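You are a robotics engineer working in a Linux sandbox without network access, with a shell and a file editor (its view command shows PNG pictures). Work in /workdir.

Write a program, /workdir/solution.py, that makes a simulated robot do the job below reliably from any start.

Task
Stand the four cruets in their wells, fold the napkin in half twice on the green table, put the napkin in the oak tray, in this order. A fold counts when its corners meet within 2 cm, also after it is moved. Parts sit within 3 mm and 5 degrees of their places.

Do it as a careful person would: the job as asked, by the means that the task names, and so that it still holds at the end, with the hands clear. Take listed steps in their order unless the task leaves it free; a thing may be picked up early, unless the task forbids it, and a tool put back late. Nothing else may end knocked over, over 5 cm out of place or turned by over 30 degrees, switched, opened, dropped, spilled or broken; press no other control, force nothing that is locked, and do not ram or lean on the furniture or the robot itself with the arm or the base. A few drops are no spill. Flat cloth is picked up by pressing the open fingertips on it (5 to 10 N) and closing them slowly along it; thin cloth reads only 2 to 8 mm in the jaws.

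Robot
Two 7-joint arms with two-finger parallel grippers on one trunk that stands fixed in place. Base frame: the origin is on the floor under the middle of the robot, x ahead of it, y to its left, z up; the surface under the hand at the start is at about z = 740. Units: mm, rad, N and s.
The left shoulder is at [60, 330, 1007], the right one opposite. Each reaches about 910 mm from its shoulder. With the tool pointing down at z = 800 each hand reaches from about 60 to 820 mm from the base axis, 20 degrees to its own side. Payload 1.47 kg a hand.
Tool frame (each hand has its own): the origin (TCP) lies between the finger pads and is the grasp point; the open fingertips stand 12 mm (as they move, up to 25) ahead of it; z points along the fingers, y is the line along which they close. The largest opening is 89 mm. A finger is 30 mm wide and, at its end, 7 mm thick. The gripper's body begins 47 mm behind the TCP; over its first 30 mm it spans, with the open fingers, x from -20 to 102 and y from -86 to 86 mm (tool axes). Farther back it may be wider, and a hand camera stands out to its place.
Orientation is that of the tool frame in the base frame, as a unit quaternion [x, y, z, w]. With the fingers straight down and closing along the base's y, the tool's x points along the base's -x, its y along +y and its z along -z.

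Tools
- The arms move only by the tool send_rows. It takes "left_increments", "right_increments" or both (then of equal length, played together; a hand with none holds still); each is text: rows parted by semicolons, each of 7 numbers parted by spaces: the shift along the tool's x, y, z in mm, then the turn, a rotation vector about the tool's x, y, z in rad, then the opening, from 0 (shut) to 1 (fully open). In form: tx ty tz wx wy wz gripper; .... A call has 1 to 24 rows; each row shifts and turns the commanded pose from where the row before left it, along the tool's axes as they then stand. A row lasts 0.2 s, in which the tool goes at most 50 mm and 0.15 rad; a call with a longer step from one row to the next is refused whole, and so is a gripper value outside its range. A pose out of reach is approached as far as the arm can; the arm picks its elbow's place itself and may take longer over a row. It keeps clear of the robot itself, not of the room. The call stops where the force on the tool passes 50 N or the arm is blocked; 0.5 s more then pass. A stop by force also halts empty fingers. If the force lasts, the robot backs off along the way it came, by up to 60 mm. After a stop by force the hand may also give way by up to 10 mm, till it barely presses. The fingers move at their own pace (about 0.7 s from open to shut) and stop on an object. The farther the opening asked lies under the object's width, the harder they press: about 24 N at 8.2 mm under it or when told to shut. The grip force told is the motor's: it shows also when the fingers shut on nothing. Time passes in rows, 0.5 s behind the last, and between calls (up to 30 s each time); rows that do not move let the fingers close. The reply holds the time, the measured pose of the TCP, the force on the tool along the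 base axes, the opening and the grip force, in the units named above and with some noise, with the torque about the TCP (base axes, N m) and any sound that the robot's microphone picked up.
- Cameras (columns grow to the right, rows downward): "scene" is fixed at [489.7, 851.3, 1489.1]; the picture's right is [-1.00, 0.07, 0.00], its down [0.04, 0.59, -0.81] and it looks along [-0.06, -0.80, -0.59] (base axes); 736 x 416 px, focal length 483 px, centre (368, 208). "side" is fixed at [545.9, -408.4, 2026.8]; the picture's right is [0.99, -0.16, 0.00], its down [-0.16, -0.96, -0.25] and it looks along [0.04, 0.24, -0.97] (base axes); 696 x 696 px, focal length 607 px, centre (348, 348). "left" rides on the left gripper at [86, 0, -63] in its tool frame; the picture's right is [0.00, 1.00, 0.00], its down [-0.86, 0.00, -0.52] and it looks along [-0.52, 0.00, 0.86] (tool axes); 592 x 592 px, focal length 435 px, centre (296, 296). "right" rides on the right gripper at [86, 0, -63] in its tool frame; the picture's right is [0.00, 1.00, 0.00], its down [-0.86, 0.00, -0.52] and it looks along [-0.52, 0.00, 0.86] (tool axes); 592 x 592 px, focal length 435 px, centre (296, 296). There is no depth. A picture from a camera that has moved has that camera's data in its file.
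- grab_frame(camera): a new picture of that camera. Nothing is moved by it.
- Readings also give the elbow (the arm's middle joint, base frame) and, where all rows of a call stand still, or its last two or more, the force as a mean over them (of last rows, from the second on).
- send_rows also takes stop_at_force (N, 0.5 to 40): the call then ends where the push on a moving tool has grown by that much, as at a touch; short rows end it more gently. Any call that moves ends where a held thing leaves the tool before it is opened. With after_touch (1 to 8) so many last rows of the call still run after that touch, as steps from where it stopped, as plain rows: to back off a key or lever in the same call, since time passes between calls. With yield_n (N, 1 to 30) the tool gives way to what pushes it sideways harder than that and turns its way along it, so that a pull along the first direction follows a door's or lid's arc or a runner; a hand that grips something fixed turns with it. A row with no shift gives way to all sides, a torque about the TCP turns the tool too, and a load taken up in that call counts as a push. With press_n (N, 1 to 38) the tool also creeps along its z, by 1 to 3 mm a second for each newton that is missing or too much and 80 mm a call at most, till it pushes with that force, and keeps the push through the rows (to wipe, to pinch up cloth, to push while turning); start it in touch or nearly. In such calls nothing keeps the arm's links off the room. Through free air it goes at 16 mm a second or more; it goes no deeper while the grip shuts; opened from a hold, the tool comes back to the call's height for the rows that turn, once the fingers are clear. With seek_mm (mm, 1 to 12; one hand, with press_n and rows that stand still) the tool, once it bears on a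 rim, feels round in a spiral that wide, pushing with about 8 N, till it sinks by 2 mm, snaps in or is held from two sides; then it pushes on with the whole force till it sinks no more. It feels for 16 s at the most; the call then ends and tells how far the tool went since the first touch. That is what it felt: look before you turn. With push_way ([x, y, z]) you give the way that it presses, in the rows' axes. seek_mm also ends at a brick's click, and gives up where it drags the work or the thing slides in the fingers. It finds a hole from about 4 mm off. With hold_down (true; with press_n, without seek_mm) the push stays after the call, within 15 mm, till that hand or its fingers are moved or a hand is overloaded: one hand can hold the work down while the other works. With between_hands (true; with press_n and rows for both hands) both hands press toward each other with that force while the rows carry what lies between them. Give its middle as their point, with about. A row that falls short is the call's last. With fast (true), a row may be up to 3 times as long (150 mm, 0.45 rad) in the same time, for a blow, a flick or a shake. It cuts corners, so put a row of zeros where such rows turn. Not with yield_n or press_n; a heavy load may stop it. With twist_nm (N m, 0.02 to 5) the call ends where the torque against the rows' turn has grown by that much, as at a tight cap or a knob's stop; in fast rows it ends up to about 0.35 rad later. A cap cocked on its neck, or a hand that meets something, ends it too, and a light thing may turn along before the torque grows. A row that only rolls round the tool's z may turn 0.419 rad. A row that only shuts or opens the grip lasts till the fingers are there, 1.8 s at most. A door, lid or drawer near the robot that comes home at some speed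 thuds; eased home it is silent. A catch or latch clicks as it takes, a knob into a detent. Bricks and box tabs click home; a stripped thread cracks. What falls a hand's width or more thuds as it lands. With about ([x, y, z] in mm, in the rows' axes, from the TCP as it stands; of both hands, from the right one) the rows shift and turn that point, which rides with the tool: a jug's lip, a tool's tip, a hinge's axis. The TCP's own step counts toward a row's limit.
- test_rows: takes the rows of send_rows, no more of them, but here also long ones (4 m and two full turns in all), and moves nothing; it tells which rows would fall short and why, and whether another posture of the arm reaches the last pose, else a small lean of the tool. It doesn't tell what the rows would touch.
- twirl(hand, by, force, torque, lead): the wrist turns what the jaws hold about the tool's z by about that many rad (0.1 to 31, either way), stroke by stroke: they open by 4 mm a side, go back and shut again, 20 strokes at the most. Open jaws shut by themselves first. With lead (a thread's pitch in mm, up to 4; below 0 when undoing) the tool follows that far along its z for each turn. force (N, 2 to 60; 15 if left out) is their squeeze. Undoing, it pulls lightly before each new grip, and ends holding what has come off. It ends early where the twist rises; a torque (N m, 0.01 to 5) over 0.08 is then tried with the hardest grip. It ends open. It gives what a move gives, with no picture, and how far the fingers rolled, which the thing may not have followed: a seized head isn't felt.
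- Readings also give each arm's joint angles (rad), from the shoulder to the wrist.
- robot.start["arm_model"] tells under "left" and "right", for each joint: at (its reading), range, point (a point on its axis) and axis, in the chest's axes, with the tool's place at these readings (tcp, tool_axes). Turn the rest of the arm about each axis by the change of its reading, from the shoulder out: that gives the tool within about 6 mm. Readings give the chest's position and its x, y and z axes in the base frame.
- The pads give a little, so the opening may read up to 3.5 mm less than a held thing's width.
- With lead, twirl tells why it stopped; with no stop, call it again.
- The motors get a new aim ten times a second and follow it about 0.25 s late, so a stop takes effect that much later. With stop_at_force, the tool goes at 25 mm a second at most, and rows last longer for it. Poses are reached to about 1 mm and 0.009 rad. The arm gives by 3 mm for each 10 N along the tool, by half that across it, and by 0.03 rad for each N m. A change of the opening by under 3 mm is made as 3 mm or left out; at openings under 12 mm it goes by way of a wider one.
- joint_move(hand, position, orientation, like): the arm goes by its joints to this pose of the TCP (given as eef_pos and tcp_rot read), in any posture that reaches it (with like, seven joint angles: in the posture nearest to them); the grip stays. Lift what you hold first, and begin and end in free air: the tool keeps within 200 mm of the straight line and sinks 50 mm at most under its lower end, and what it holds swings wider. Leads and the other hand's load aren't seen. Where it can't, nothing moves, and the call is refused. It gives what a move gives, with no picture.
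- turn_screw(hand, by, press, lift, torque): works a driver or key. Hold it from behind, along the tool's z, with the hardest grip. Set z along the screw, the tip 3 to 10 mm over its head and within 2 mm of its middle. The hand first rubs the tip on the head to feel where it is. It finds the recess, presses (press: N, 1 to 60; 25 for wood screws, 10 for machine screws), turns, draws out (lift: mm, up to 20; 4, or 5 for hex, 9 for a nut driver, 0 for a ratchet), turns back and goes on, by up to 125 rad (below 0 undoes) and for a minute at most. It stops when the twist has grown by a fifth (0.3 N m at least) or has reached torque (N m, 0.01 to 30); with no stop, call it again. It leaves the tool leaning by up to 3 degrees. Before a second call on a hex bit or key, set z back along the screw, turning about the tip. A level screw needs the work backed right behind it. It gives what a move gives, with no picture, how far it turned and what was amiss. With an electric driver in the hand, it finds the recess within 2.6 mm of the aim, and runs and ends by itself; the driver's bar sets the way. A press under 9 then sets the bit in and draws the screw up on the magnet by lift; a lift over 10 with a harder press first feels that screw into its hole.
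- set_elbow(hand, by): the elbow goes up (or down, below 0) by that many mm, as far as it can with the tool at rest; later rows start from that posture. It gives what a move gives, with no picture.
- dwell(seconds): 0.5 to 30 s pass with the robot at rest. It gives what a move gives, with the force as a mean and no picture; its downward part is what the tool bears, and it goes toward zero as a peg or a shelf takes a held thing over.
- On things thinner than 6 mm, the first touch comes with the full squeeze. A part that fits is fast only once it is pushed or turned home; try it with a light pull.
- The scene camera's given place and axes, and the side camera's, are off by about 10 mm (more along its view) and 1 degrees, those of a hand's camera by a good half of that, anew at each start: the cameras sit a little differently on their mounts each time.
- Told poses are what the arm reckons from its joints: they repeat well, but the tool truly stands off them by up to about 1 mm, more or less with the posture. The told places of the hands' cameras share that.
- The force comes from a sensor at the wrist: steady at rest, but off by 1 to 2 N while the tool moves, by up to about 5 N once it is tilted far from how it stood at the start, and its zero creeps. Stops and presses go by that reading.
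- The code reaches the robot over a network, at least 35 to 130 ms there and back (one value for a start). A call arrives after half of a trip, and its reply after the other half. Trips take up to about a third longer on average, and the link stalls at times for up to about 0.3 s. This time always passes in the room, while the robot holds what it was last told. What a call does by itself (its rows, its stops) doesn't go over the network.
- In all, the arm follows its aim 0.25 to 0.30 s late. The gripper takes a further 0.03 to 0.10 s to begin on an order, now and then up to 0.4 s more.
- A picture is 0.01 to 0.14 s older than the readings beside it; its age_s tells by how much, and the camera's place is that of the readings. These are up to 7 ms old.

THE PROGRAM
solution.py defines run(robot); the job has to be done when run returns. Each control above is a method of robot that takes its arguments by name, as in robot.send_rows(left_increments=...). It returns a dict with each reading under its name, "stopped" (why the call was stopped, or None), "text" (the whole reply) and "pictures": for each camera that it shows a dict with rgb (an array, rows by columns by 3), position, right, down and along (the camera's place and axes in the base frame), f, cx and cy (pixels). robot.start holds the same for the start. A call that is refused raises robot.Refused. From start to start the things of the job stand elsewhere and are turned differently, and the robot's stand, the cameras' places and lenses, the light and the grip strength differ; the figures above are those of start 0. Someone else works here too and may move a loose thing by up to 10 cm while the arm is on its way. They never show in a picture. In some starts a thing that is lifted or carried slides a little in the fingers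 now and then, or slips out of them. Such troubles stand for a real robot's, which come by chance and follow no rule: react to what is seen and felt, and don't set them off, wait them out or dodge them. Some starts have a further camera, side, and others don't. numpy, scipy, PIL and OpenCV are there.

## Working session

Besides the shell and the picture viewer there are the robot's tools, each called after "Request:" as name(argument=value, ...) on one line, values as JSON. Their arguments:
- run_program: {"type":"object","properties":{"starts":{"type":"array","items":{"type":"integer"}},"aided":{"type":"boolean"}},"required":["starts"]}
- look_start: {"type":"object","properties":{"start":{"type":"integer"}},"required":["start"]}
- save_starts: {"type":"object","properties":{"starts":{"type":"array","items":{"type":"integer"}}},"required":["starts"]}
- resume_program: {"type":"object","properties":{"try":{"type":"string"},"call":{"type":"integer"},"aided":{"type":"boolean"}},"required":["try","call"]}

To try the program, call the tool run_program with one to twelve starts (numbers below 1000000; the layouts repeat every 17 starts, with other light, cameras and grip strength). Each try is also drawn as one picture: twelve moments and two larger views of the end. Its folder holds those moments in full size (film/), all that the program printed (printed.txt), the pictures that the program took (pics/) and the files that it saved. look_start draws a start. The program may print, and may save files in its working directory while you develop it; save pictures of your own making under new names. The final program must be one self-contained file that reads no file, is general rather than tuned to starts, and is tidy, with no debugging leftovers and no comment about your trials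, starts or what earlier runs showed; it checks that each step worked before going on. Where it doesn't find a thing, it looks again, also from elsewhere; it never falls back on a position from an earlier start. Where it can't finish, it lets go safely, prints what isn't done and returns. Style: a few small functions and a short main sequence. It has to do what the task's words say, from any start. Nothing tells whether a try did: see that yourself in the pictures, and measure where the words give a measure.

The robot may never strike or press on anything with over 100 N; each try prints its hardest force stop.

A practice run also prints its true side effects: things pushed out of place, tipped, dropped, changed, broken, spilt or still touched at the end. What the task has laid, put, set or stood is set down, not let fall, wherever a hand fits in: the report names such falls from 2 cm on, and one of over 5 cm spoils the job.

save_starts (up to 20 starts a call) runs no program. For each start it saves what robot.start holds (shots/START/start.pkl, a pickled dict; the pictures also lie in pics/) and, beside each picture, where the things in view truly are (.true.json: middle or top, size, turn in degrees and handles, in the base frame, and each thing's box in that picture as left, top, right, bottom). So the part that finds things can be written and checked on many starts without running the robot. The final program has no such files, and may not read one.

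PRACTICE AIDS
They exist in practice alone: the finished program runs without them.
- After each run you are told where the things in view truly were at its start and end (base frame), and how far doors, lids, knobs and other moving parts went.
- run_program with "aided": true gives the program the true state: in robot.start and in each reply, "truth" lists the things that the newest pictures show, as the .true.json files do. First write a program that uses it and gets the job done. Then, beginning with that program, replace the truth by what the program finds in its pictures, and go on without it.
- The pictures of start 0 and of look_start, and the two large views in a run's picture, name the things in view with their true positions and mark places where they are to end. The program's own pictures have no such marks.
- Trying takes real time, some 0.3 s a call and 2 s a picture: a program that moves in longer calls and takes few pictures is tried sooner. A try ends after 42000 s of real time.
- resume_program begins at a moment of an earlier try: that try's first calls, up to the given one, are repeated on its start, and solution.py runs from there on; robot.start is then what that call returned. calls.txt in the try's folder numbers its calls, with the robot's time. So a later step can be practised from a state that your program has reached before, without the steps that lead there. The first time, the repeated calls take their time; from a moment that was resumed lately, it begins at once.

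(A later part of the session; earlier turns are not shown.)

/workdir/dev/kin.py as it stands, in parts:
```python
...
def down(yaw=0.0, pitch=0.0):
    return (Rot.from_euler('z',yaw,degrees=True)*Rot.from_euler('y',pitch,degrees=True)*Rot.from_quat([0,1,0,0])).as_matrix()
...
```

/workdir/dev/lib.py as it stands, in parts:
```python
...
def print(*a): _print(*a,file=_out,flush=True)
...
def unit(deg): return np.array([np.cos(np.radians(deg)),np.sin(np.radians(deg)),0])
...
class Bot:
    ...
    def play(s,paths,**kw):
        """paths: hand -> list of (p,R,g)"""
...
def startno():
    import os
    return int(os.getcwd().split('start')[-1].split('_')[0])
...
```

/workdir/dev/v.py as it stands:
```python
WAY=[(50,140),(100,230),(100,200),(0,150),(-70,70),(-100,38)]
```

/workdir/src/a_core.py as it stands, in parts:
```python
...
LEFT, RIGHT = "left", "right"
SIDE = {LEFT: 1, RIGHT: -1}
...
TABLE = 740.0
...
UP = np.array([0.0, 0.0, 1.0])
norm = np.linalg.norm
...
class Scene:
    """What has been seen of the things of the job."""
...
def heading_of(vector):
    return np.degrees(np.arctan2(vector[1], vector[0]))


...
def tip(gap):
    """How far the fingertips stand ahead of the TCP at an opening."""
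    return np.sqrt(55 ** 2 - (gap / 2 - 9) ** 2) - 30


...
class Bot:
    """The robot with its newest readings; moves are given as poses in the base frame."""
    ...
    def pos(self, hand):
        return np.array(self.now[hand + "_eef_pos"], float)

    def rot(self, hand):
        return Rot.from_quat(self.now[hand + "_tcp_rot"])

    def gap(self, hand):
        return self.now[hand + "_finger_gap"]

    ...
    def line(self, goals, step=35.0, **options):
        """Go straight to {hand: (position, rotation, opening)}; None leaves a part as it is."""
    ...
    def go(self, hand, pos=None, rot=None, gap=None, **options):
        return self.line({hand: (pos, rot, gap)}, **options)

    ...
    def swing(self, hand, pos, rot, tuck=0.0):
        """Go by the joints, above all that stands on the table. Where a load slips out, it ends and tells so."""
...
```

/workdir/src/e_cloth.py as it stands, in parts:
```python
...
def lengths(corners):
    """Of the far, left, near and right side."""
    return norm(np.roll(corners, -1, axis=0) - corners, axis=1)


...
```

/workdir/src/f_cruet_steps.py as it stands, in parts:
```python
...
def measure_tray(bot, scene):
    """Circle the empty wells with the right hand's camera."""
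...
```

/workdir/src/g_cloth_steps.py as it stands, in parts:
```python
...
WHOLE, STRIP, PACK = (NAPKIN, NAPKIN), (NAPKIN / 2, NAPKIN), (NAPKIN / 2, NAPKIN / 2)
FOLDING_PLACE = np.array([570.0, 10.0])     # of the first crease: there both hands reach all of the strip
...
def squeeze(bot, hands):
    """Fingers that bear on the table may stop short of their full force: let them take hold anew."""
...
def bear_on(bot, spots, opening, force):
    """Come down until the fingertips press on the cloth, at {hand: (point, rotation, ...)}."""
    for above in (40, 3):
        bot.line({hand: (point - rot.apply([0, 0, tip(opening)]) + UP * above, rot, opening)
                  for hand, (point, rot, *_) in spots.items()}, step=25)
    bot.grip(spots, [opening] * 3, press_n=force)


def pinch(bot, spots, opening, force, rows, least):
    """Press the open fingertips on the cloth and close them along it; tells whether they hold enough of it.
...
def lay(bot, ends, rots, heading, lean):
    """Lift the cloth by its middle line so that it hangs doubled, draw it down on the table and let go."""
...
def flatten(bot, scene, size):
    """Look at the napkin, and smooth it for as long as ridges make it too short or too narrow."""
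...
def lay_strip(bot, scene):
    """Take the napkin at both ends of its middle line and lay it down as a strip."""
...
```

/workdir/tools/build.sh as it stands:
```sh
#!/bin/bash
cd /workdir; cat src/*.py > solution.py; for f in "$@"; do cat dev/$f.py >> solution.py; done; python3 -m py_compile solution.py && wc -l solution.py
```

View /tmp/m.png

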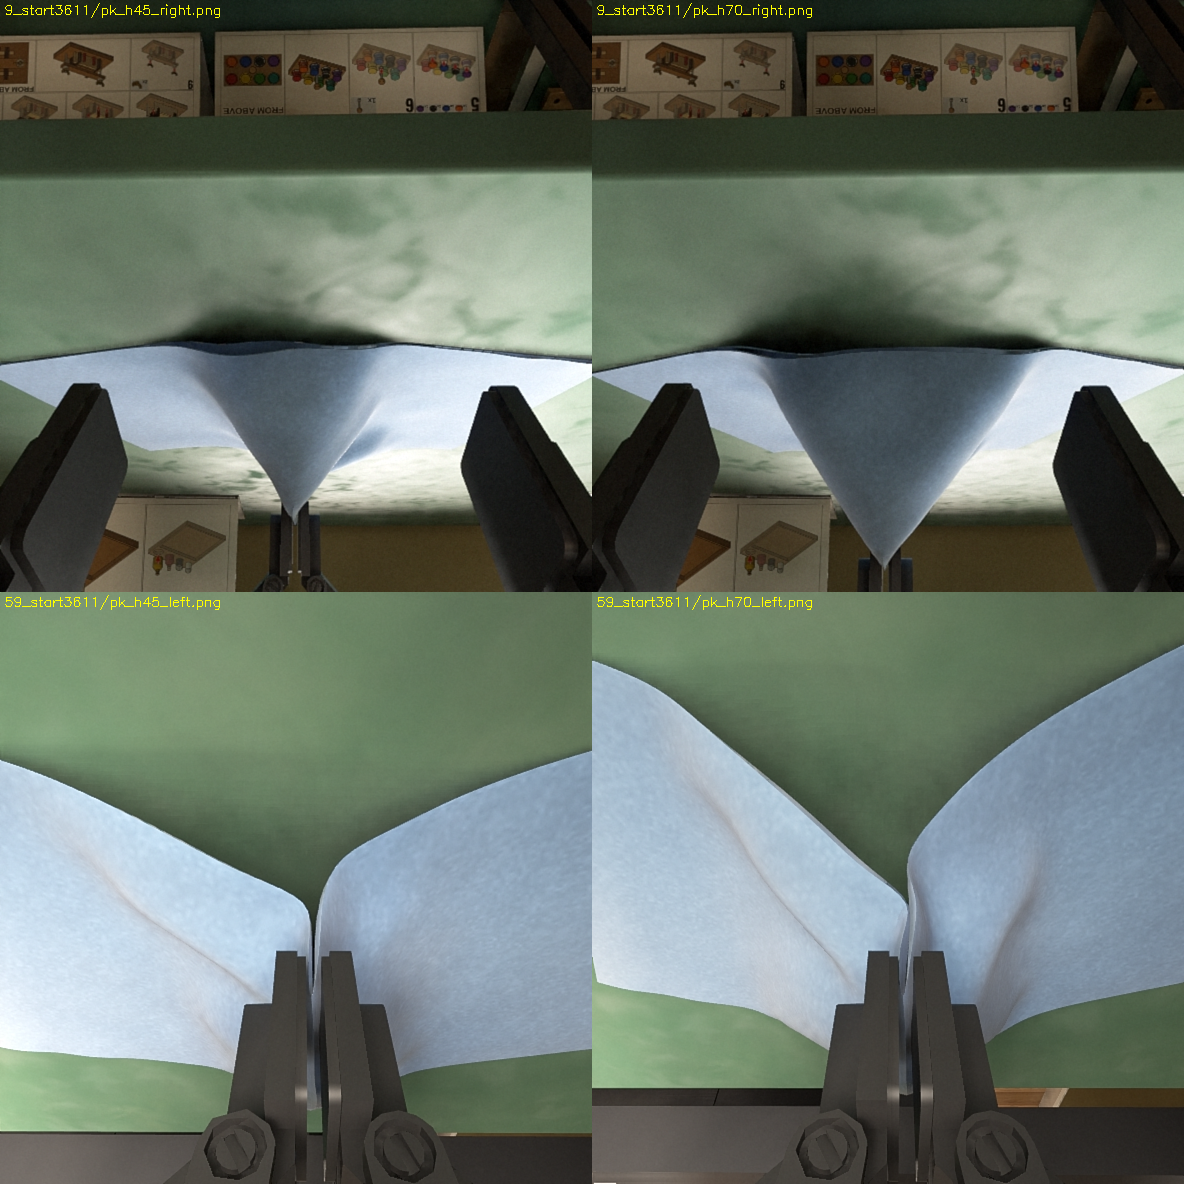

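```bash
cd /workdir && cat > dev/e35.py <<'EOF'


from PIL import Image
def _peek(bot,tag,cams=('right',)):
    for cam in cams:
        r=bot.robot.grab_frame(camera=cam)
        Image.fromarray(np.asarray(r['pictures'][cam]['rgb'],np.uint8)).save('pk_%s_%s.png'%(tag,cam))
        t=[q for q in r.get('truth',[]) if q['name']=='napkin']
    c=np.array(t[0]['own_corners']) if t else None
    print(tag,[(h[0],bot.pos(h).round(1).tolist(),bot.gap(h),bot.now[h+'_grasp_force']) for h in SIDE],'' if c is None else (c[:,:2].astype(int).tolist(),t[0]['top_z']))

def _run(robot):
    bot,scene=Bot(robot),Scene(); _B[0]=bot
    CAL={3605: ([460.7, -479.4, -0.2], [-1.7, -3.5, -6.4, 7.7, -3.0, -8.8]), 3610: ([409.5, -330.2, 0.1], [-2.6, -1.1, 4.4, -1.9, -6.8, 4.3]), 3611: ([561.2, -428.9, -0.3], [-0.7, 0.2, -0.4, 3.4, -5.2, 1.4])}[startno()]
    scene.tray=np.array(CAL[0]); bot.mount[RIGHT][:]=CAL[1]
    scene.napkin=np.array([[505,20,740.]]*4)
    flatten(bot,scene,STRIP)
    far_right, far_left, near_left, near_right = scene.napkin
    yaw = heading_of(far_left + near_left - far_right - near_right) - 90
    middle, half = scene.napkin.mean(axis=0), np.mean(lengths(scene.napkin)[1::2]) / 2
    u=unit(yaw)
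    far, near = middle + u * (half - 18) + UP * 1.8, middle - u * (half - INSET) + UP * 2.5*LEAN/14
    bot.swing(LEFT, far + [30, 200, 190], down(yaw + 180), -180)
    bot.swing(RIGHT, near + UP * 130, down(yaw), -35)
    bot.go(LEFT, far + UP * 130)
    spots = {LEFT: (far, down(yaw + 180, 10, yaw + 180), 0), RIGHT: (near, down(yaw, LEAN, yaw), 0)}
    bear_on(bot,spots,OP,F); _peek(bot,'a0')
    g0=OP
    for i,g in enumerate(np.linspace(OP,0,5)[1:]):
        bot.play({h:[(bot.pos(h)+bot.rot(h).apply([0,0,tip(g0)-tip(x)])+[0.1*(-1)**k,0,0],bot.rot(h),x) for k,x in enumerate([(g0+g)/2,g,g])] for h in SIDE},press_n=F); g0=g
        _peek(bot,'a%d'%(i+1))
    squeeze(bot,spots); _peek(bot,'a5')
    bot.play({hand: [(bot.pos(hand) + UP * 18, bot.rot(hand), 0)] * 5 for hand in spots}); _peek(bot,'a6')
    bot.line({hand: (bot.pos(hand) + UP * 40, None, None) for hand in spots}); _peek(bot,'a7')
EOF
echo "INSET,LEAN,OP,F=16.5,14,48,16" > dev/v.py; tools/build.sh log e35 v
cat > tools/seq.py <<'EOF'
import sys,glob
from PIL import Image,ImageOps
fs=sorted(glob.glob(sys.argv[1]+'/pk_a*_right.png'))
W=Image.new('RGB',(4*440,((len(fs)+3)//4)*330))
for i,f in enumerate(fs):
    im=Image.open(f).convert('RGB').rotate(180).crop((126,80,466,335)).resize((440,330),Image.LANCZOS)
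    W.paste(ImageOps.autocontrast(im.point(lambda v:int(255*(v/255)**0.6)),preserve_tone=True),(i%4*440,i//4*330))
W.save('/tmp/m.png')
EOF
```

```text
1310 solution.py
```

Request:
resume_program(try="051_start3611", call=211, aided=true)

```text
start 3611: the program ran to its end; ended at 347 s after 29 calls; force stops 0; side effects: tt napkin is still touched; picture: runs/060_start3611/film.png
truly, at the start (base frame, mm): salt shaker middle [503.0, 254.0, 771.0], turned 40.0 degrees; pepper shaker middle [486.0, 147.0, 773.0], turned 158.0 degrees; vinegar cruet middle [672.0, 227.0, 785.0], turned -104.0 degrees; oil cruet middle [411.0, 114.0, 785.0], turned 61.0 degrees; napkin middle [595.0, -68.0, 741.0], its own corners [[786.0, -210.0, 741.0], [736.0, 123.0, 741.0], [404.0, 72.0, 741.0], [450.0, -255.0, 741.0]], 100% lying open; green table top [745.0, -133.0, 740.0], turned 90.0 degrees; oak tray top [524.0, -430.0, 748.0], turned 90.0 degrees
truly, at the end (base frame, mm): salt shaker middle [681.0, -332.0, 779.0], turned 32.0 degrees; pepper shaker middle [681.0, -388.0, 781.0], turned -165.0 degrees; vinegar cruet middle [682.0, -449.0, 793.0], turned -127.0 degrees; oil cruet middle [682.0, -516.0, 793.0], turned 59.0 degrees; napkin middle [523.0, 9.0, 755.0], its own corners [[440.0, -122.0, 741.0], [444.0, 142.0, 741.0], [443.0, 142.0, 742.0], [439.0, -120.0, 741.0]], 40% lying open; green table top [745.0, -133.0, 740.0], turned 90.0 degrees; oak tray top [524.0, -430.0, 748.0], turned 90.0 degrees; tray leaflet middle [917.0, -282.0, 873.0], turned -94.0 degrees; oak tray middle [560.0, -430.0, 752.0], turned -90.0 degrees
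```

```bash
cd /workdir && d=$(ls -d runs/060*); cat $d/log.txt | cut -c1-220; python3 tools/seq.py $d
```

```text
2 t303 spot_cloth [[608, -161], [613, 179], [447, 179], [439, -160]] [339. 166. 338. 170.] 0.98 TRUE pairs 2 1 all 339 top 743 [[441, -163], [443, 176], [442, 176], [440, -161]]
a0 [('l', [595.5, 5.8, 765.3], 49.1, 2.8), ('r', [457.4, 13.8, 768.5], 50.0, 3.3)] ([[439, -157], [446, 176], [444, 176], [437, -156]], 747.0)
a1 [('l', [596.3, 4.8, 766.8], 35.6, 2.3), ('r', [458.7, 14.6, 769.7], 37.5, 2.6)] ([[436, -148], [451, 173], [449, 173], [436, -146]], 755.0)
a2 [('l', [596.7, 4.7, 767.6], 24.0, 1.9), ('r', [459.1, 14.7, 771.0], 23.2, 0.9)] ([[435, -142], [452, 168], [450, 168], [435, -140]], 761.0)
a3 [('l', [596.8, 3.9, 767.6], 11.1, 0.6), ('r', [458.9, 16.3, 771.1], 11.6, 1.1)] ([[435, -135], [456, 165], [455, 165], [435, -133]], 763.0)
a4 [('l', [597.1, 4.8, 767.1], 6.5, 3.0), ('r', [459.1, 14.6, 770.3], 6.8, 2.1)] ([[435, -134], [457, 165], [456, 165], [435, -132]], 763.0)
19 t344 squeeze ('l', 3.2, 19.9) ('r', 3.2, 20.0)
a5 [('l', [597.3, 4.9, 767.9], 3.2, 19.9), ('r', [459.3, 14.2, 771.2], 3.2, 20.0)] ([[434, -136], [456, 167], [455, 167], [434, -133]], 765.0)
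a6 [('l', [594.7, 7.9, 773.4], 3.2, 19.9), ('r', [456.4, 10.0, 777.1], 3.2, 20.6)] ([[437, -138], [449, 162], [447, 162], [437, -136]], 771.0)
a7 [('l', [595.0, 7.7, 813.3], 3.2, 19.8), ('r', [456.6, 9.9, 816.3], 3.2, 19.7)] ([[440, -122], [444, 142], [443, 142], [439, -120]], 809.0)
END real 221 t 346.9 TRUE pairs 2 1 all 339 top 743 [[441, -163], [443, 176], [442, 176], [440, -161]]
```

View /tmp/m.png

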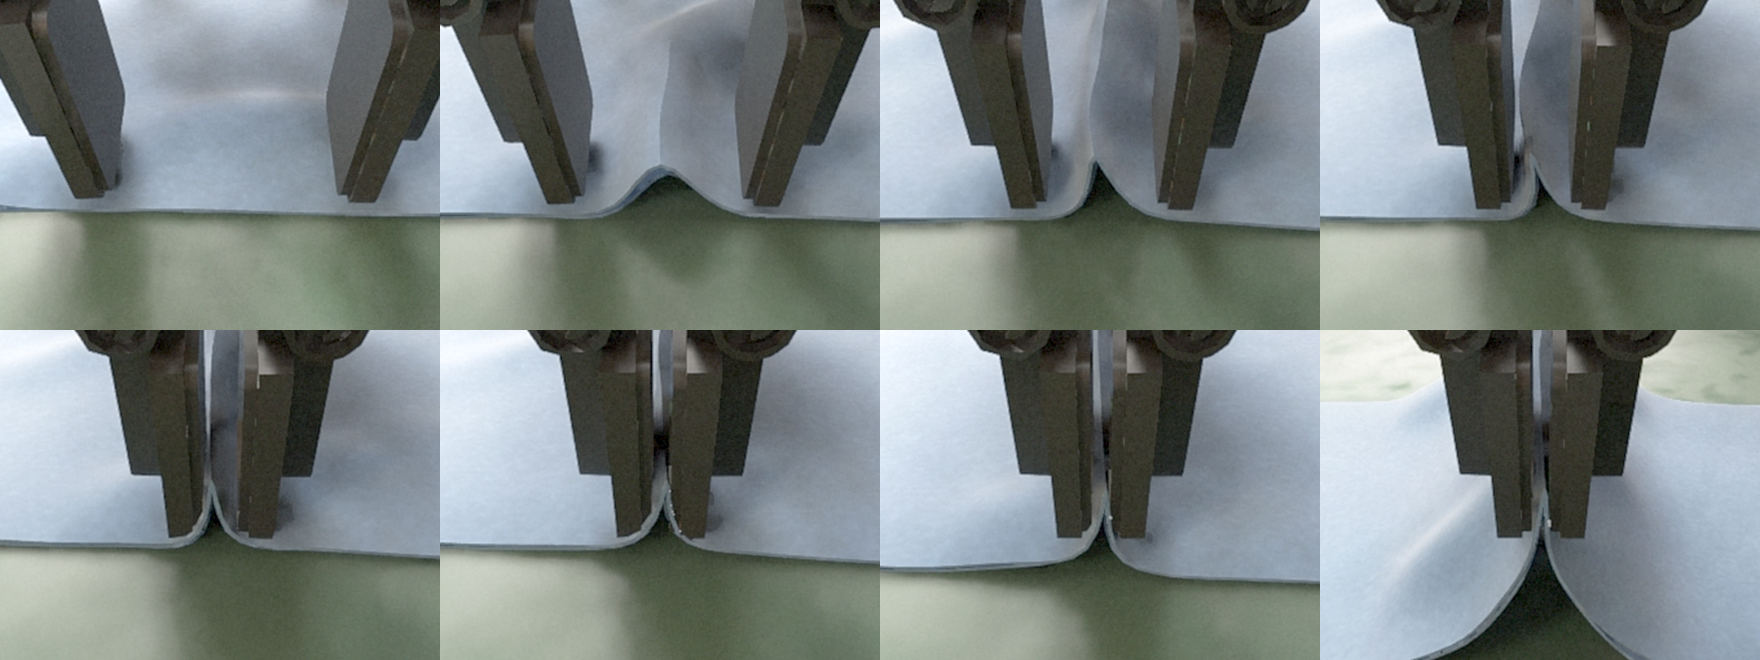

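```bash
cd /workdir && cat > tools/pin.py <<'EOF'
import glob,re,sys,collections
rows=[]
for d in sorted(sum([glob.glob('runs/%s*'%p) for p in sys.argv[1:]],[])):
    try: L=open(d+'/all.txt').read().split('\n')
    except: continue
    def R(l,h='r'):
        m=re.search(h+r' \[([^]]*)\] F \[([^]]*)\] gap ([\d.]+) ([\d.]+)',l)
        return m and ([float(x) for x in m[1].split(',')],[float(x) for x in m[2].split(',')],float(m[3]),float(m[4]))
    n=0
    for i,l in enumerate(L):
        if "['pinch']" in l and "['bear_on']" in L[i-1] and R(l,'l') and R(l) and abs(R(l,'l')[0][1]-R(l)[0][1])<60:
            j=i+1; seq=[R(l)[2:]]
            while "['squeeze']" in L[j] or "['pinch']" in L[j]:
                if R(L[j]): seq.append(R(L[j])[2:]+(("s" if 'squeeze' in L[j] else "u"),))
                j+=1
            dt=float(l.split()[1])-float(L[i-1].split()[1])
            rows.append((d[5:8]+d[-4:],n,round(dt,1),seq,R(L[i-1])[1][2],R(l)[1][2])); n+=1
rows.sort(key=lambda r:r[3][0][0])
for r in rows: print(r[0],r[1],'dt',r[2],' > '.join('%s%.1f@%d'%((s[2] if len(s)>2 else ''),s[0],s[1]) for s in r[3]))
EOF
python3 tools/pin.py 041 047 058 055 056 057 | cut -c1-100
```

```text
0583523 2 dt 7.9 1.9@17 > u1.9@17
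0583535 0 dt 7.6 1.9@24 > u1.9@24
0583535 2 dt 7.7 1.9@18 > u1.9@18
0583535 3 dt 7.9 1.9@23 > u1.9@24
0583535 5 dt 8.0 1.9@26 > u1.9@27
0583540 5 dt 12.9 1.9@11 > s1.9@19 > u1.9@18
0413548 1 dt 7.8 2.0@26
0583528 0 dt 9.6 2.0@17 > u2.0@17
0583528 1 dt 14.4 2.0@19 > u2.0@18
0583528 3 dt 3.8 2.0@17 > u2.0@17
0583528 4 dt 14.8 2.0@11 > s2.0@26 > u2.0@25
0583530 1 dt 7.7 2.0@15 > u2.0@14
0583533 2 dt 7.4 2.0@21 > u2.0@21
0583538 0 dt 7.8 2.0@28 > u2.0@28
0583538 2 dt 7.6 2.0@24 > u2.0@23
0583518 3 dt 7.6 2.1@22 > u2.1@21
0583521 0 dt 3.8 2.1@19 > u2.1@19
0583521 1 dt 7.9 2.1@21 > u2.1@20
0583525 0 dt 7.4 2.1@27 > u2.1@26
0583525 1 dt 7.8 2.1@27 > u2.1@28
0583525 2 dt 7.7 2.1@19 > u2.1@19
0583525 3 dt 3.2 2.1@19 > u2.1@19
0473586 1 dt 7.7 2.2@18 > u2.2@18
0473586 0 dt 7.3 2.5@27 > u2.5@28
0583518 0 dt 7.5 2.5@21 > u2.1@21
0583518 5 dt 13.0 2.5@13 > s2.1@19 > u2.1@18
0583540 2 dt 4.1 2.6@15 > u1.9@15
0583523 0 dt 3.0 2.7@20 > u2.4@19
0473584 0 dt 16.9 2.9@20 > u1.9@18
0473596 1 dt 21.6 2.9@19 > u2.3@18
0583516 2 dt 17.1 3.0@8 > s1.9@21 > u1.9@20
0583530 3 dt 3.2 3.1@28 > u3.1@27
0473578 0 dt 8.1 3.2@23 > u2.8@21
0583523 3 dt 21.4 3.2@21 > u3.2@21
0583516 3 dt 3.2 3.3@14 > s3.7@17 > u3.7@17
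0583523 1 dt 3.0 3.5@22 > u3.2@21
0583540 1 dt 3.8 3.5@20 > u3.5@20
0473586 3 dt 7.6 3.6@11 > s3.6@27 > u3.6@27
0473598 1 dt 3.5 3.6@28 > u3.6@28
0553605 0 dt 12.2 3.6@7 > s3.2@13 > s3.2@20 > u3.2@20
0583527 0 dt 3.2 3.6@20 > u3.6@21
0583533 0 dt 7.6 3.6@27 > u3.3@27
0583533 1 dt 8.2 3.6@23 > u3.6@22
0583516 1 dt 7.7 3.7@20 > u3.7@21
0473596 2 dt 16.9 3.9@16 > u3.6@27
0413546 0 dt 8.6 4.0@23
0583528 5 dt 8.0 4.1@18 > u3.7@16
0413545 0 dt 8.3 4.4@22
0473596 0 dt 7.6 4.4@20 > u3.6@18
0473581 0 dt 7.8 4.8@17 > u3.6@28
0563610 0 dt 3.0 4.9@22 > u4.3@20
0473591 0 dt 12.6 5.2@17 > u3.6@28
0413543 0 dt 3.1 5.5@20
0473586 2 dt 7.6 5.8@3 > s2.5@6 > s2.2@25 > u2.2@25
0413547 0 dt 17.1 5.9@3 > s3.9@27
0583518 1 dt 16.8 6.1@4 > s4.0@22 > u4.0@22
0473589 0 dt 7.8 6.4@3 > s2.4@6 > s2.0@24 > u2.0@24
0473589 2 dt 7.8 6.4@5 > s3.6@6 > s3.2@27 > u3.2@28
0583530 2 dt 21.4 6.4@5 > s2.0@28 > u2.0@28
0583540 0 dt 16.6 6.4@4 > s3.5@21 > u3.5@20
0583518 2 dt 7.6 6.5@4 > s2.1@22 > u2.1@21
0583525 4 dt 7.0 6.5@3 > s2.1@27 > u2.1@27
0583525 5 dt 7.0 6.5@6 > s2.9@6 > s2.3@20 > u2.3@20
0583527 1 dt 7.4 6.5@3 > s4.0@5 > s3.6@14 > s5.0@2 > s3.6@20 > u3.6@20
0583535 1 dt 16.8 6.5@3 > s2.4@6 > s1.9@24 > u1.9@24
0583530 0 dt 12.2 6.7@5 > s4.5@8 > s3.6@27 > u3.6@28
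0583540 4 dt 7.8 6.7@5 > s2.6@1 > s1.9@17 > u1.9@17
0473593 0 dt 7.5 6.8@5 > s4.0@9 > s3.2@28 > u3.2@28
0583535 4 dt 7.0 6.8@3 > s1.9@27 > u1.9@28
0583538 1 dt 7.6 6.8@4 > s2.4@2 > s2.0@21 > u2.0@22
0583528 2 dt 7.6 7.1@3 > s2.0@27 > u2.0@27
0473589 1 dt 7.6 7.2@8 > s2.0@28 > u2.0@27
0583538 3 dt 7.2 7.3@22 > u3.3@28
0413548 0 dt 8.0 7.5@3 > s2.3@7 > s2.0@28
0413544 0 dt 7.6 7.6@6 > s3.4@28
0413550 0 dt 7.6 7.6@3 > s3.6@24
0413552 0 dt 8.1 7.6@6 > s5.2@5 > s3.6@28
0473578 1 dt 7.4 7.6@5 > s3.2@10 > s3.2@16 > u3.2@16
0573611 0 dt 8.0 7.6@3 > s2.4@5 > s1.9@17 > u1.9@17
0583518 4 dt 7.8 7.6@2 > s2.5@22 > u2.5@21
0583521 2 dt 16.8 7.6@18 > u2.1@6
0583521 3 dt 9.5 7.6@18 > u3.7@20
0413551 0 dt 7.7 7.8@4 > s4.8@3 > s3.7@27
0473579 0 dt 7.4 7.8@4 > s4.0@27 > u4.0@27
0413542 0 dt 7.0 7.9@7 > s5.2@5 > s3.6@28
0473598 0 dt 16.9 7.9@3 > s5.3@4 > s3.6@27 > u3.6@27
0583533 3 dt 12.2 7.9@2 > s3.6@5 > s2.6@27 > u2.6@28
0473584 1 dt 7.9 8.0@11 > s3.5@26 > u3.5@27
0583540 3 dt 8.0 8.0@2 > s1.9@20 > u1.9@20
0413548 2 dt 7.6 8.1@5 > s4.3@4 > s3.2@27
0473595 0 dt 8.2 8.1@6 > s5.2@6 > s3.7@28 > u3.7@28
0583516 0 dt 7.6 8.1@2 > s3.7@21 > u3.7@21
0583533 4 dt 7.7 8.2@6 > s3.3@27 > u3.3@27
0413541 0 dt 11.7 8.3@2 > s4.8@6 > s3.5@24
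0583527 2 dt 7.6 8.3@5 > s3.6@21 > u3.6@21
0413549 0 dt 12.3 8.8@7 > s4.8@4 > s3.6@28
0473601 0 dt 7.2 8.8@6 > s3.9@28 > u3.9@27
```

```bash
cd /workdir && echo "INSET,LEAN,OP,F=12,14,48,16" > dev/v.py; tools/build.sh log e35 v
```

```text
1310 solution.py
```

Request:
resume_program(try="051_start3611", call=211, aided=true)

```text
start 3611: the program ran to its end; ended at 339 s after 27 calls; force stops 0; side effects: tt napkin is still touched; picture: runs/061_start3611/film.png
truly, at the start (base frame, mm): salt shaker middle [503.0, 254.0, 771.0], turned 40.0 degrees; pepper shaker middle [486.0, 147.0, 773.0], turned 158.0 degrees; vinegar cruet middle [672.0, 227.0, 785.0], turned -104.0 degrees; oil cruet middle [411.0, 114.0, 785.0], turned 61.0 degrees; napkin middle [595.0, -68.0, 741.0], its own corners [[786.0, -210.0, 741.0], [736.0, 123.0, 741.0], [404.0, 72.0, 741.0], [450.0, -255.0, 741.0]], 100% lying open; green table top [745.0, -133.0, 740.0], turned 90.0 degrees; oak tray top [524.0, -430.0, 748.0], turned 90.0 degrees
truly, at the end (base frame, mm): salt shaker middle [681.0, -332.0, 779.0], turned 32.0 degrees; pepper shaker middle [681.0, -388.0, 781.0], turned -165.0 degrees; vinegar cruet middle [682.0, -449.0, 793.0], turned -127.0 degrees; oil cruet middle [682.0, -516.0, 793.0], turned 59.0 degrees; napkin middle [522.0, 9.0, 755.0], its own corners [[440.0, -127.0, 741.0], [447.0, 148.0, 741.0], [442.0, 144.0, 741.0], [439.0, -121.0, 742.0]], 40% lying open; green table top [745.0, -133.0, 740.0], turned 90.0 degrees; oak tray top [524.0, -430.0, 748.0], turned 90.0 degrees; tray leaflet middle [917.0, -282.0, 873.0], turned -94.0 degrees; oak tray middle [560.0, -430.0, 752.0], turned -90.0 degrees
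```

```bash
cd /workdir && d=$(ls -d runs/061*); cat $d/log.txt | cut -c1-220; python3 tools/seq.py $d
```

```text
2 t303 spot_cloth [[608, -161], [614, 178], [447, 179], [439, -160]] [339. 167. 339. 169.] 0.96 TRUE pairs 2 1 all 339 top 743 [[441, -163], [443, 176], [442, 176], [440, -161]]
a0 [('l', [595.6, 5.9, 765.3], 49.1, 2.7), ('r', [452.3, 14.3, 768.9], 49.1, 3.1)] ([[439, -159], [445, 176], [444, 176], [438, -157]], 748.0)
a1 [('l', [596.2, 5.2, 766.6], 36.7, 2.2), ('r', [453.8, 14.9, 770.3], 36.5, 2.8)] ([[437, -151], [450, 175], [449, 174], [436, -148]], 754.0)
a2 [('l', [596.8, 4.6, 767.7], 24.0, 1.3), ('r', [454.3, 14.5, 771.2], 23.5, 2.3)] ([[437, -145], [451, 168], [449, 168], [436, -142]], 763.0)
a3 [('l', [596.6, 3.4, 767.2], 11.6, 1.1), ('r', [454.6, 14.3, 771.1], 11.1, 0.5)] ([[436, -139], [451, 162], [450, 161], [436, -136]], 766.0)
a4 [('l', [597.0, 4.3, 767.2], 6.8, 3.2), ('r', [454.3, 14.1, 770.2], 1.9, 19.5)] ([[436, -137], [453, 163], [452, 163], [435, -134]], 767.0)
17 t336 squeeze ('l', 2.7, 19.4) ('r', 1.9, 19.9)
a5 [('l', [597.5, 4.2, 767.4], 2.7, 19.4), ('r', [454.3, 14.1, 770.2], 1.9, 19.9)] ([[435, -137], [453, 163], [452, 163], [434, -134]], 766.0)
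a6 [('l', [594.2, 7.6, 772.4], 2.7, 20.0), ('r', [452.0, 10.7, 778.1], 1.9, 20.0)] ([[437, -141], [448, 162], [446, 162], [436, -138]], 773.0)
a7 [('l', [594.1, 7.3, 811.6], 2.7, 19.5), ('r', [451.6, 10.2, 817.1], 1.9, 20.0)] ([[440, -127], [447, 148], [442, 144], [439, -121]], 812.0)
END real 128 t 339.1 TRUE pairs 2 1 all 339 top 743 [[441, -163], [443, 176], [442, 176], [440, -161]]
```

View /tmp/m.png

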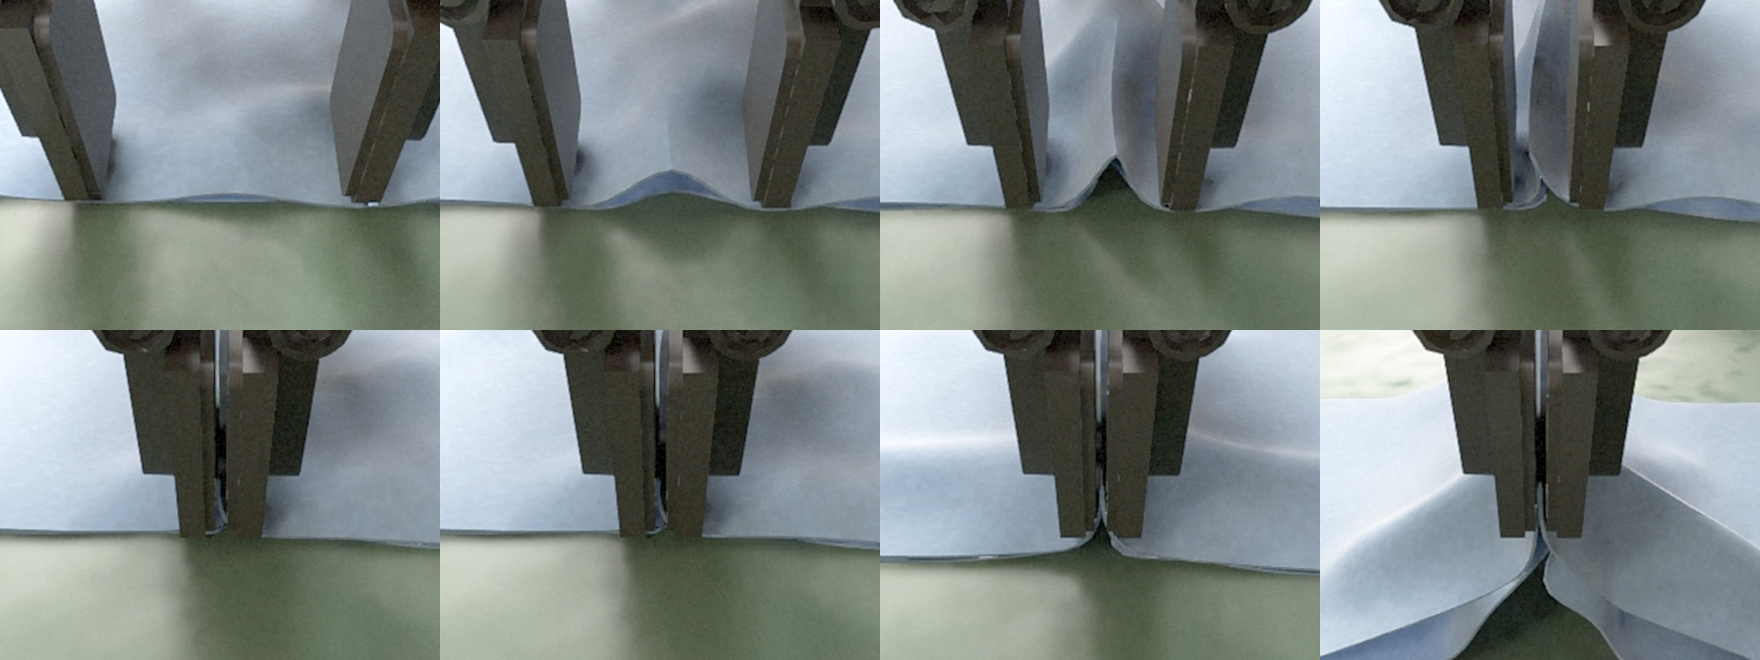

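```bash
cd /workdir && python3 - <<'EOF'
import glob
from PIL import Image,ImageOps
W=Image.new('RGB',(4*450,2*400))
for r,d in enumerate(('060','061')):
    for i,k in enumerate((2,3,4,6)):
        f=glob.glob('runs/%s*/pk_a%d_right.png'%(d,k))[0]
        im=Image.open(f).convert('RGB').rotate(180).crop((240,170,352,270)).resize((450,400),Image.BICUBIC)
        W.paste(ImageOps.autocontrast(im.point(lambda v:int(255*(v/255)**0.5)),preserve_tone=True),(i*450,r*400))
W.save('/tmp/m.png')
EOF
```

```text
(no output)
```

View /tmp/m.png

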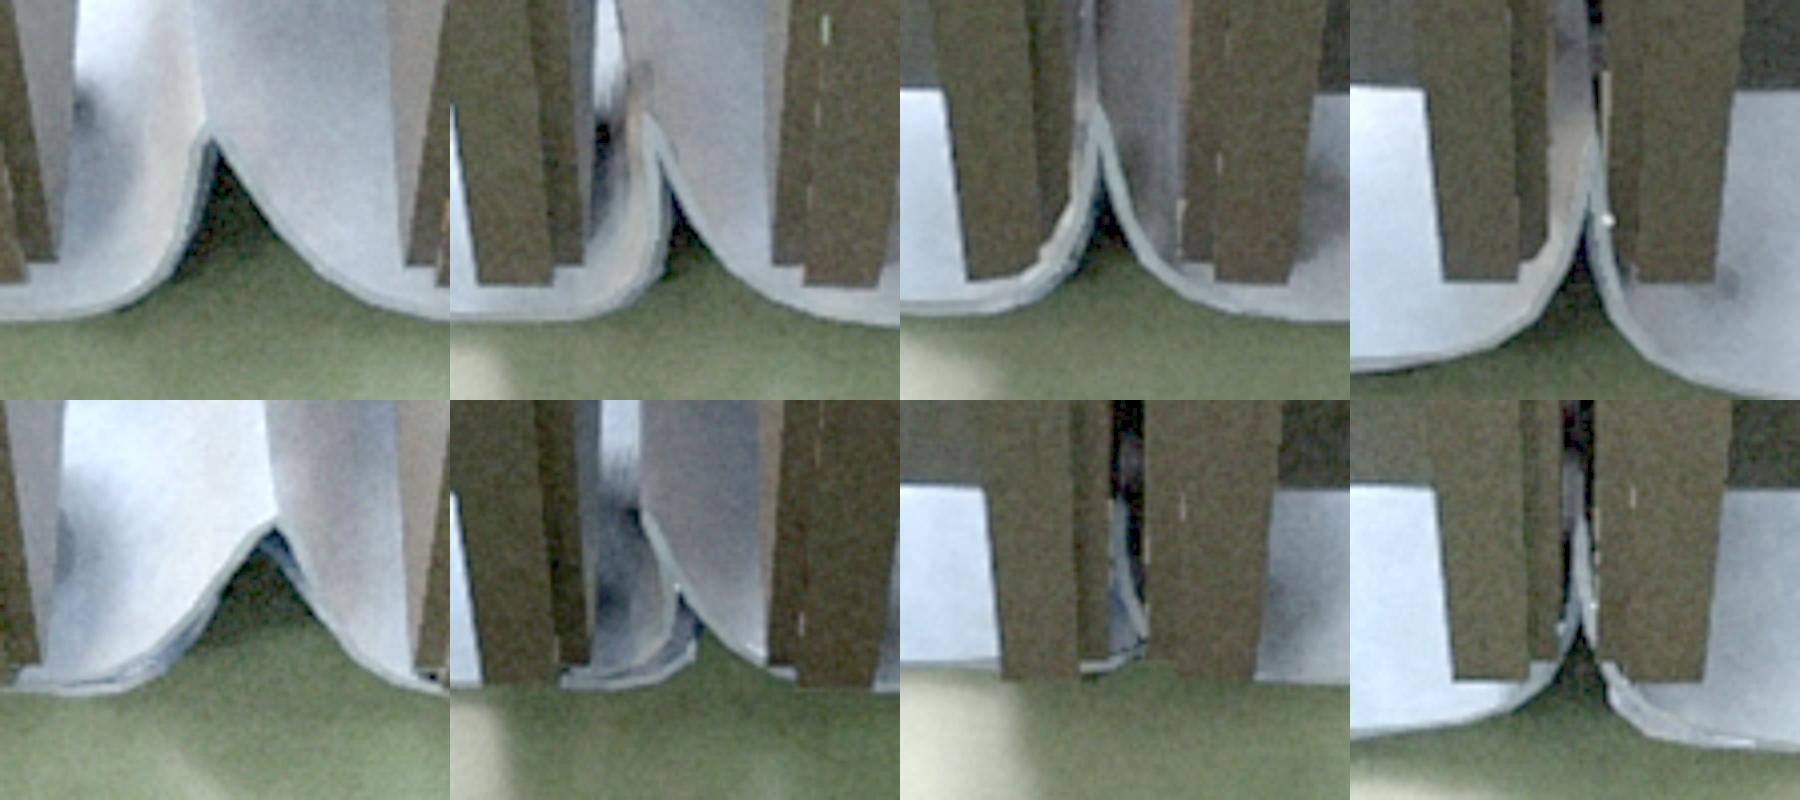

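```bash
cd /workdir && cat > dev/e36.py <<'EOF'


from PIL import Image
STARTS=[3516,3518,3521,3523,3527,3540,3525,3528,3530,3533,3535,3538]
def _snap(bot,tag):
    r=bot.robot.grab_frame(camera='right')
    Image.fromarray(np.asarray(r['pictures']['right']['rgb'],np.uint8)).save('pk_%s_right.png'%tag)

def _pinch2(bot,scene,i,inset=16.5,lean=14,F=16,op=48,rows=6,take=False):
    far_right, far_left, near_left, near_right = scene.napkin
    yaw = heading_of(far_left + near_left - far_right - near_right) - 90
    middle, half = scene.napkin.mean(axis=0), np.mean(lengths(scene.napkin)[1::2]) / 2
    far, near = middle + unit(yaw) * (half - 18) + UP * 1.8, middle - unit(yaw) * (half - inset) + UP * max(1,2.5*lean/14)
    spots = {LEFT: (far, down(yaw + 180, 10, yaw + 180), 0), RIGHT: (near, down(yaw, lean, yaw), 0)}
    c=np.array(K['napkin']['own_corners']); u=unit(yaw); v=unit(yaw+90)
    pro=((c[2]-c[1])@u,(c[3]-c[0])@u); edge=(c[0]+c[1])@u/2
    bot.swing(LEFT, far + [30, 200, 190], down(yaw + 180), -180)
    bot.swing(RIGHT, near + UP * 130, down(yaw), -35)
    bot.go(LEFT, far + UP * 130)
    rec={}
    b0=globals()['bear_on']; r0=globals()['release']
    def bo(b,sp,o,f):
        b0(b,sp,o,f); rec['corner']=(b.pos(RIGHT)+b.rot(RIGHT).apply([15,0,tip(o)]))@u-edge
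        rec['side']=[b.pos(RIGHT)@v-(c[0]+c[1])@v/2,b.pos(RIGHT)@v-(c[2]+c[3])@v/2,b.pos(LEFT)@v-c.mean(0)@v]
    def rl(b,h,a):
        rec['g']=[(b.gap(x),round(b.now[x+'_grasp_force'])) for x in SIDE]; _snap(b,'a%d'%i); r0(b,h,a)
    globals()['bear_on']=bo; globals()['release']=rl
    held=pinch(bot, spots, op, F, rows, {LEFT: 2.2, RIGHT: 2.9} if take else {LEFT:99,RIGHT:99})
    globals()['bear_on']=b0; globals()['release']=r0
    if held: rec['g']=[(bot.gap(x),round(bot.now[x+'_grasp_force'])) for x in SIDE]
    print('PINCH',json.dumps(dict(i=i,v=[inset,lean,F,op,rows],pro=np.round(pro).tolist(),corner=round(rec['corner'],1),side=np.round(rec['side']).tolist(),g=rec['g'])))
    if held:
        crease = np.array([FOLDING_PLACE[0] - 65, middle[1] - 40, TABLE])
        ends = {hand: crease + [(norm(far - near) / 2 + 1) * SIDE[hand], 0, 0] for hand in SIDE}
        lay(bot, ends, {LEFT: down(180, 10, 180), RIGHT: down(0, lean, 0)}, -90, 15)
        scene.napkin = np.array([crease + [0, 70, 0]] * 4)
    bot.go(LEFT, bot.pos(LEFT) + [0, 350, 30])
    return held

def _run(robot):
    k=STARTS.index(startno())
    bot,scene=Bot(robot),Scene(); measure_tray(bot,scene)
    try:
        flatten(bot,scene,WHOLE)
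        if not lay_strip(bot,scene): print('V nostrip'); return
        for i in range(4):
            flatten(bot,scene,STRIP)
            _pinch2(bot,scene,i,**VAR[(i+k)%len(VAR)])
    except Failed as e: print('Stopped',e)
EOF
echo "VAR=[dict(inset=23),dict(inset=31),dict(inset=23,F=8),dict(inset=23,lean=0)]" > dev/v.py; tools/build.sh log e36 v
cat > tools/pv.py <<'EOF'
import glob,json,sys,collections
T=collections.defaultdict(list)
for d in sorted(sum([glob.glob('runs/%s*'%p) for p in sys.argv[1:]],[])):
    for l in open(d+'/log.txt'):
        if l.startswith('PINCH {'):
            r=json.loads(l[6:]); r['d']=d[-4:]; T[tuple(r['v'])].append(r)
        elif 'Stopped' in l or 'Error' in l: print(d,l.strip()[:100])
for v,rs in sorted(T.items()):
    print(v,'ok %d/%d'%(sum(r['g'][1][0]>=3 for r in rs),len(rs)))
    for r in sorted(rs,key=lambda r:r['i']): print('   ',r['d'],r['i'],'L %.1f R %.1f@%d'%(r['g'][0][0],*r['g'][1]),'c',r['corner'],'pro %d %d'%tuple(r['pro']),'side %d %d %d'%tuple(r['side']))
EOF
```

```text
1325 solution.py
```

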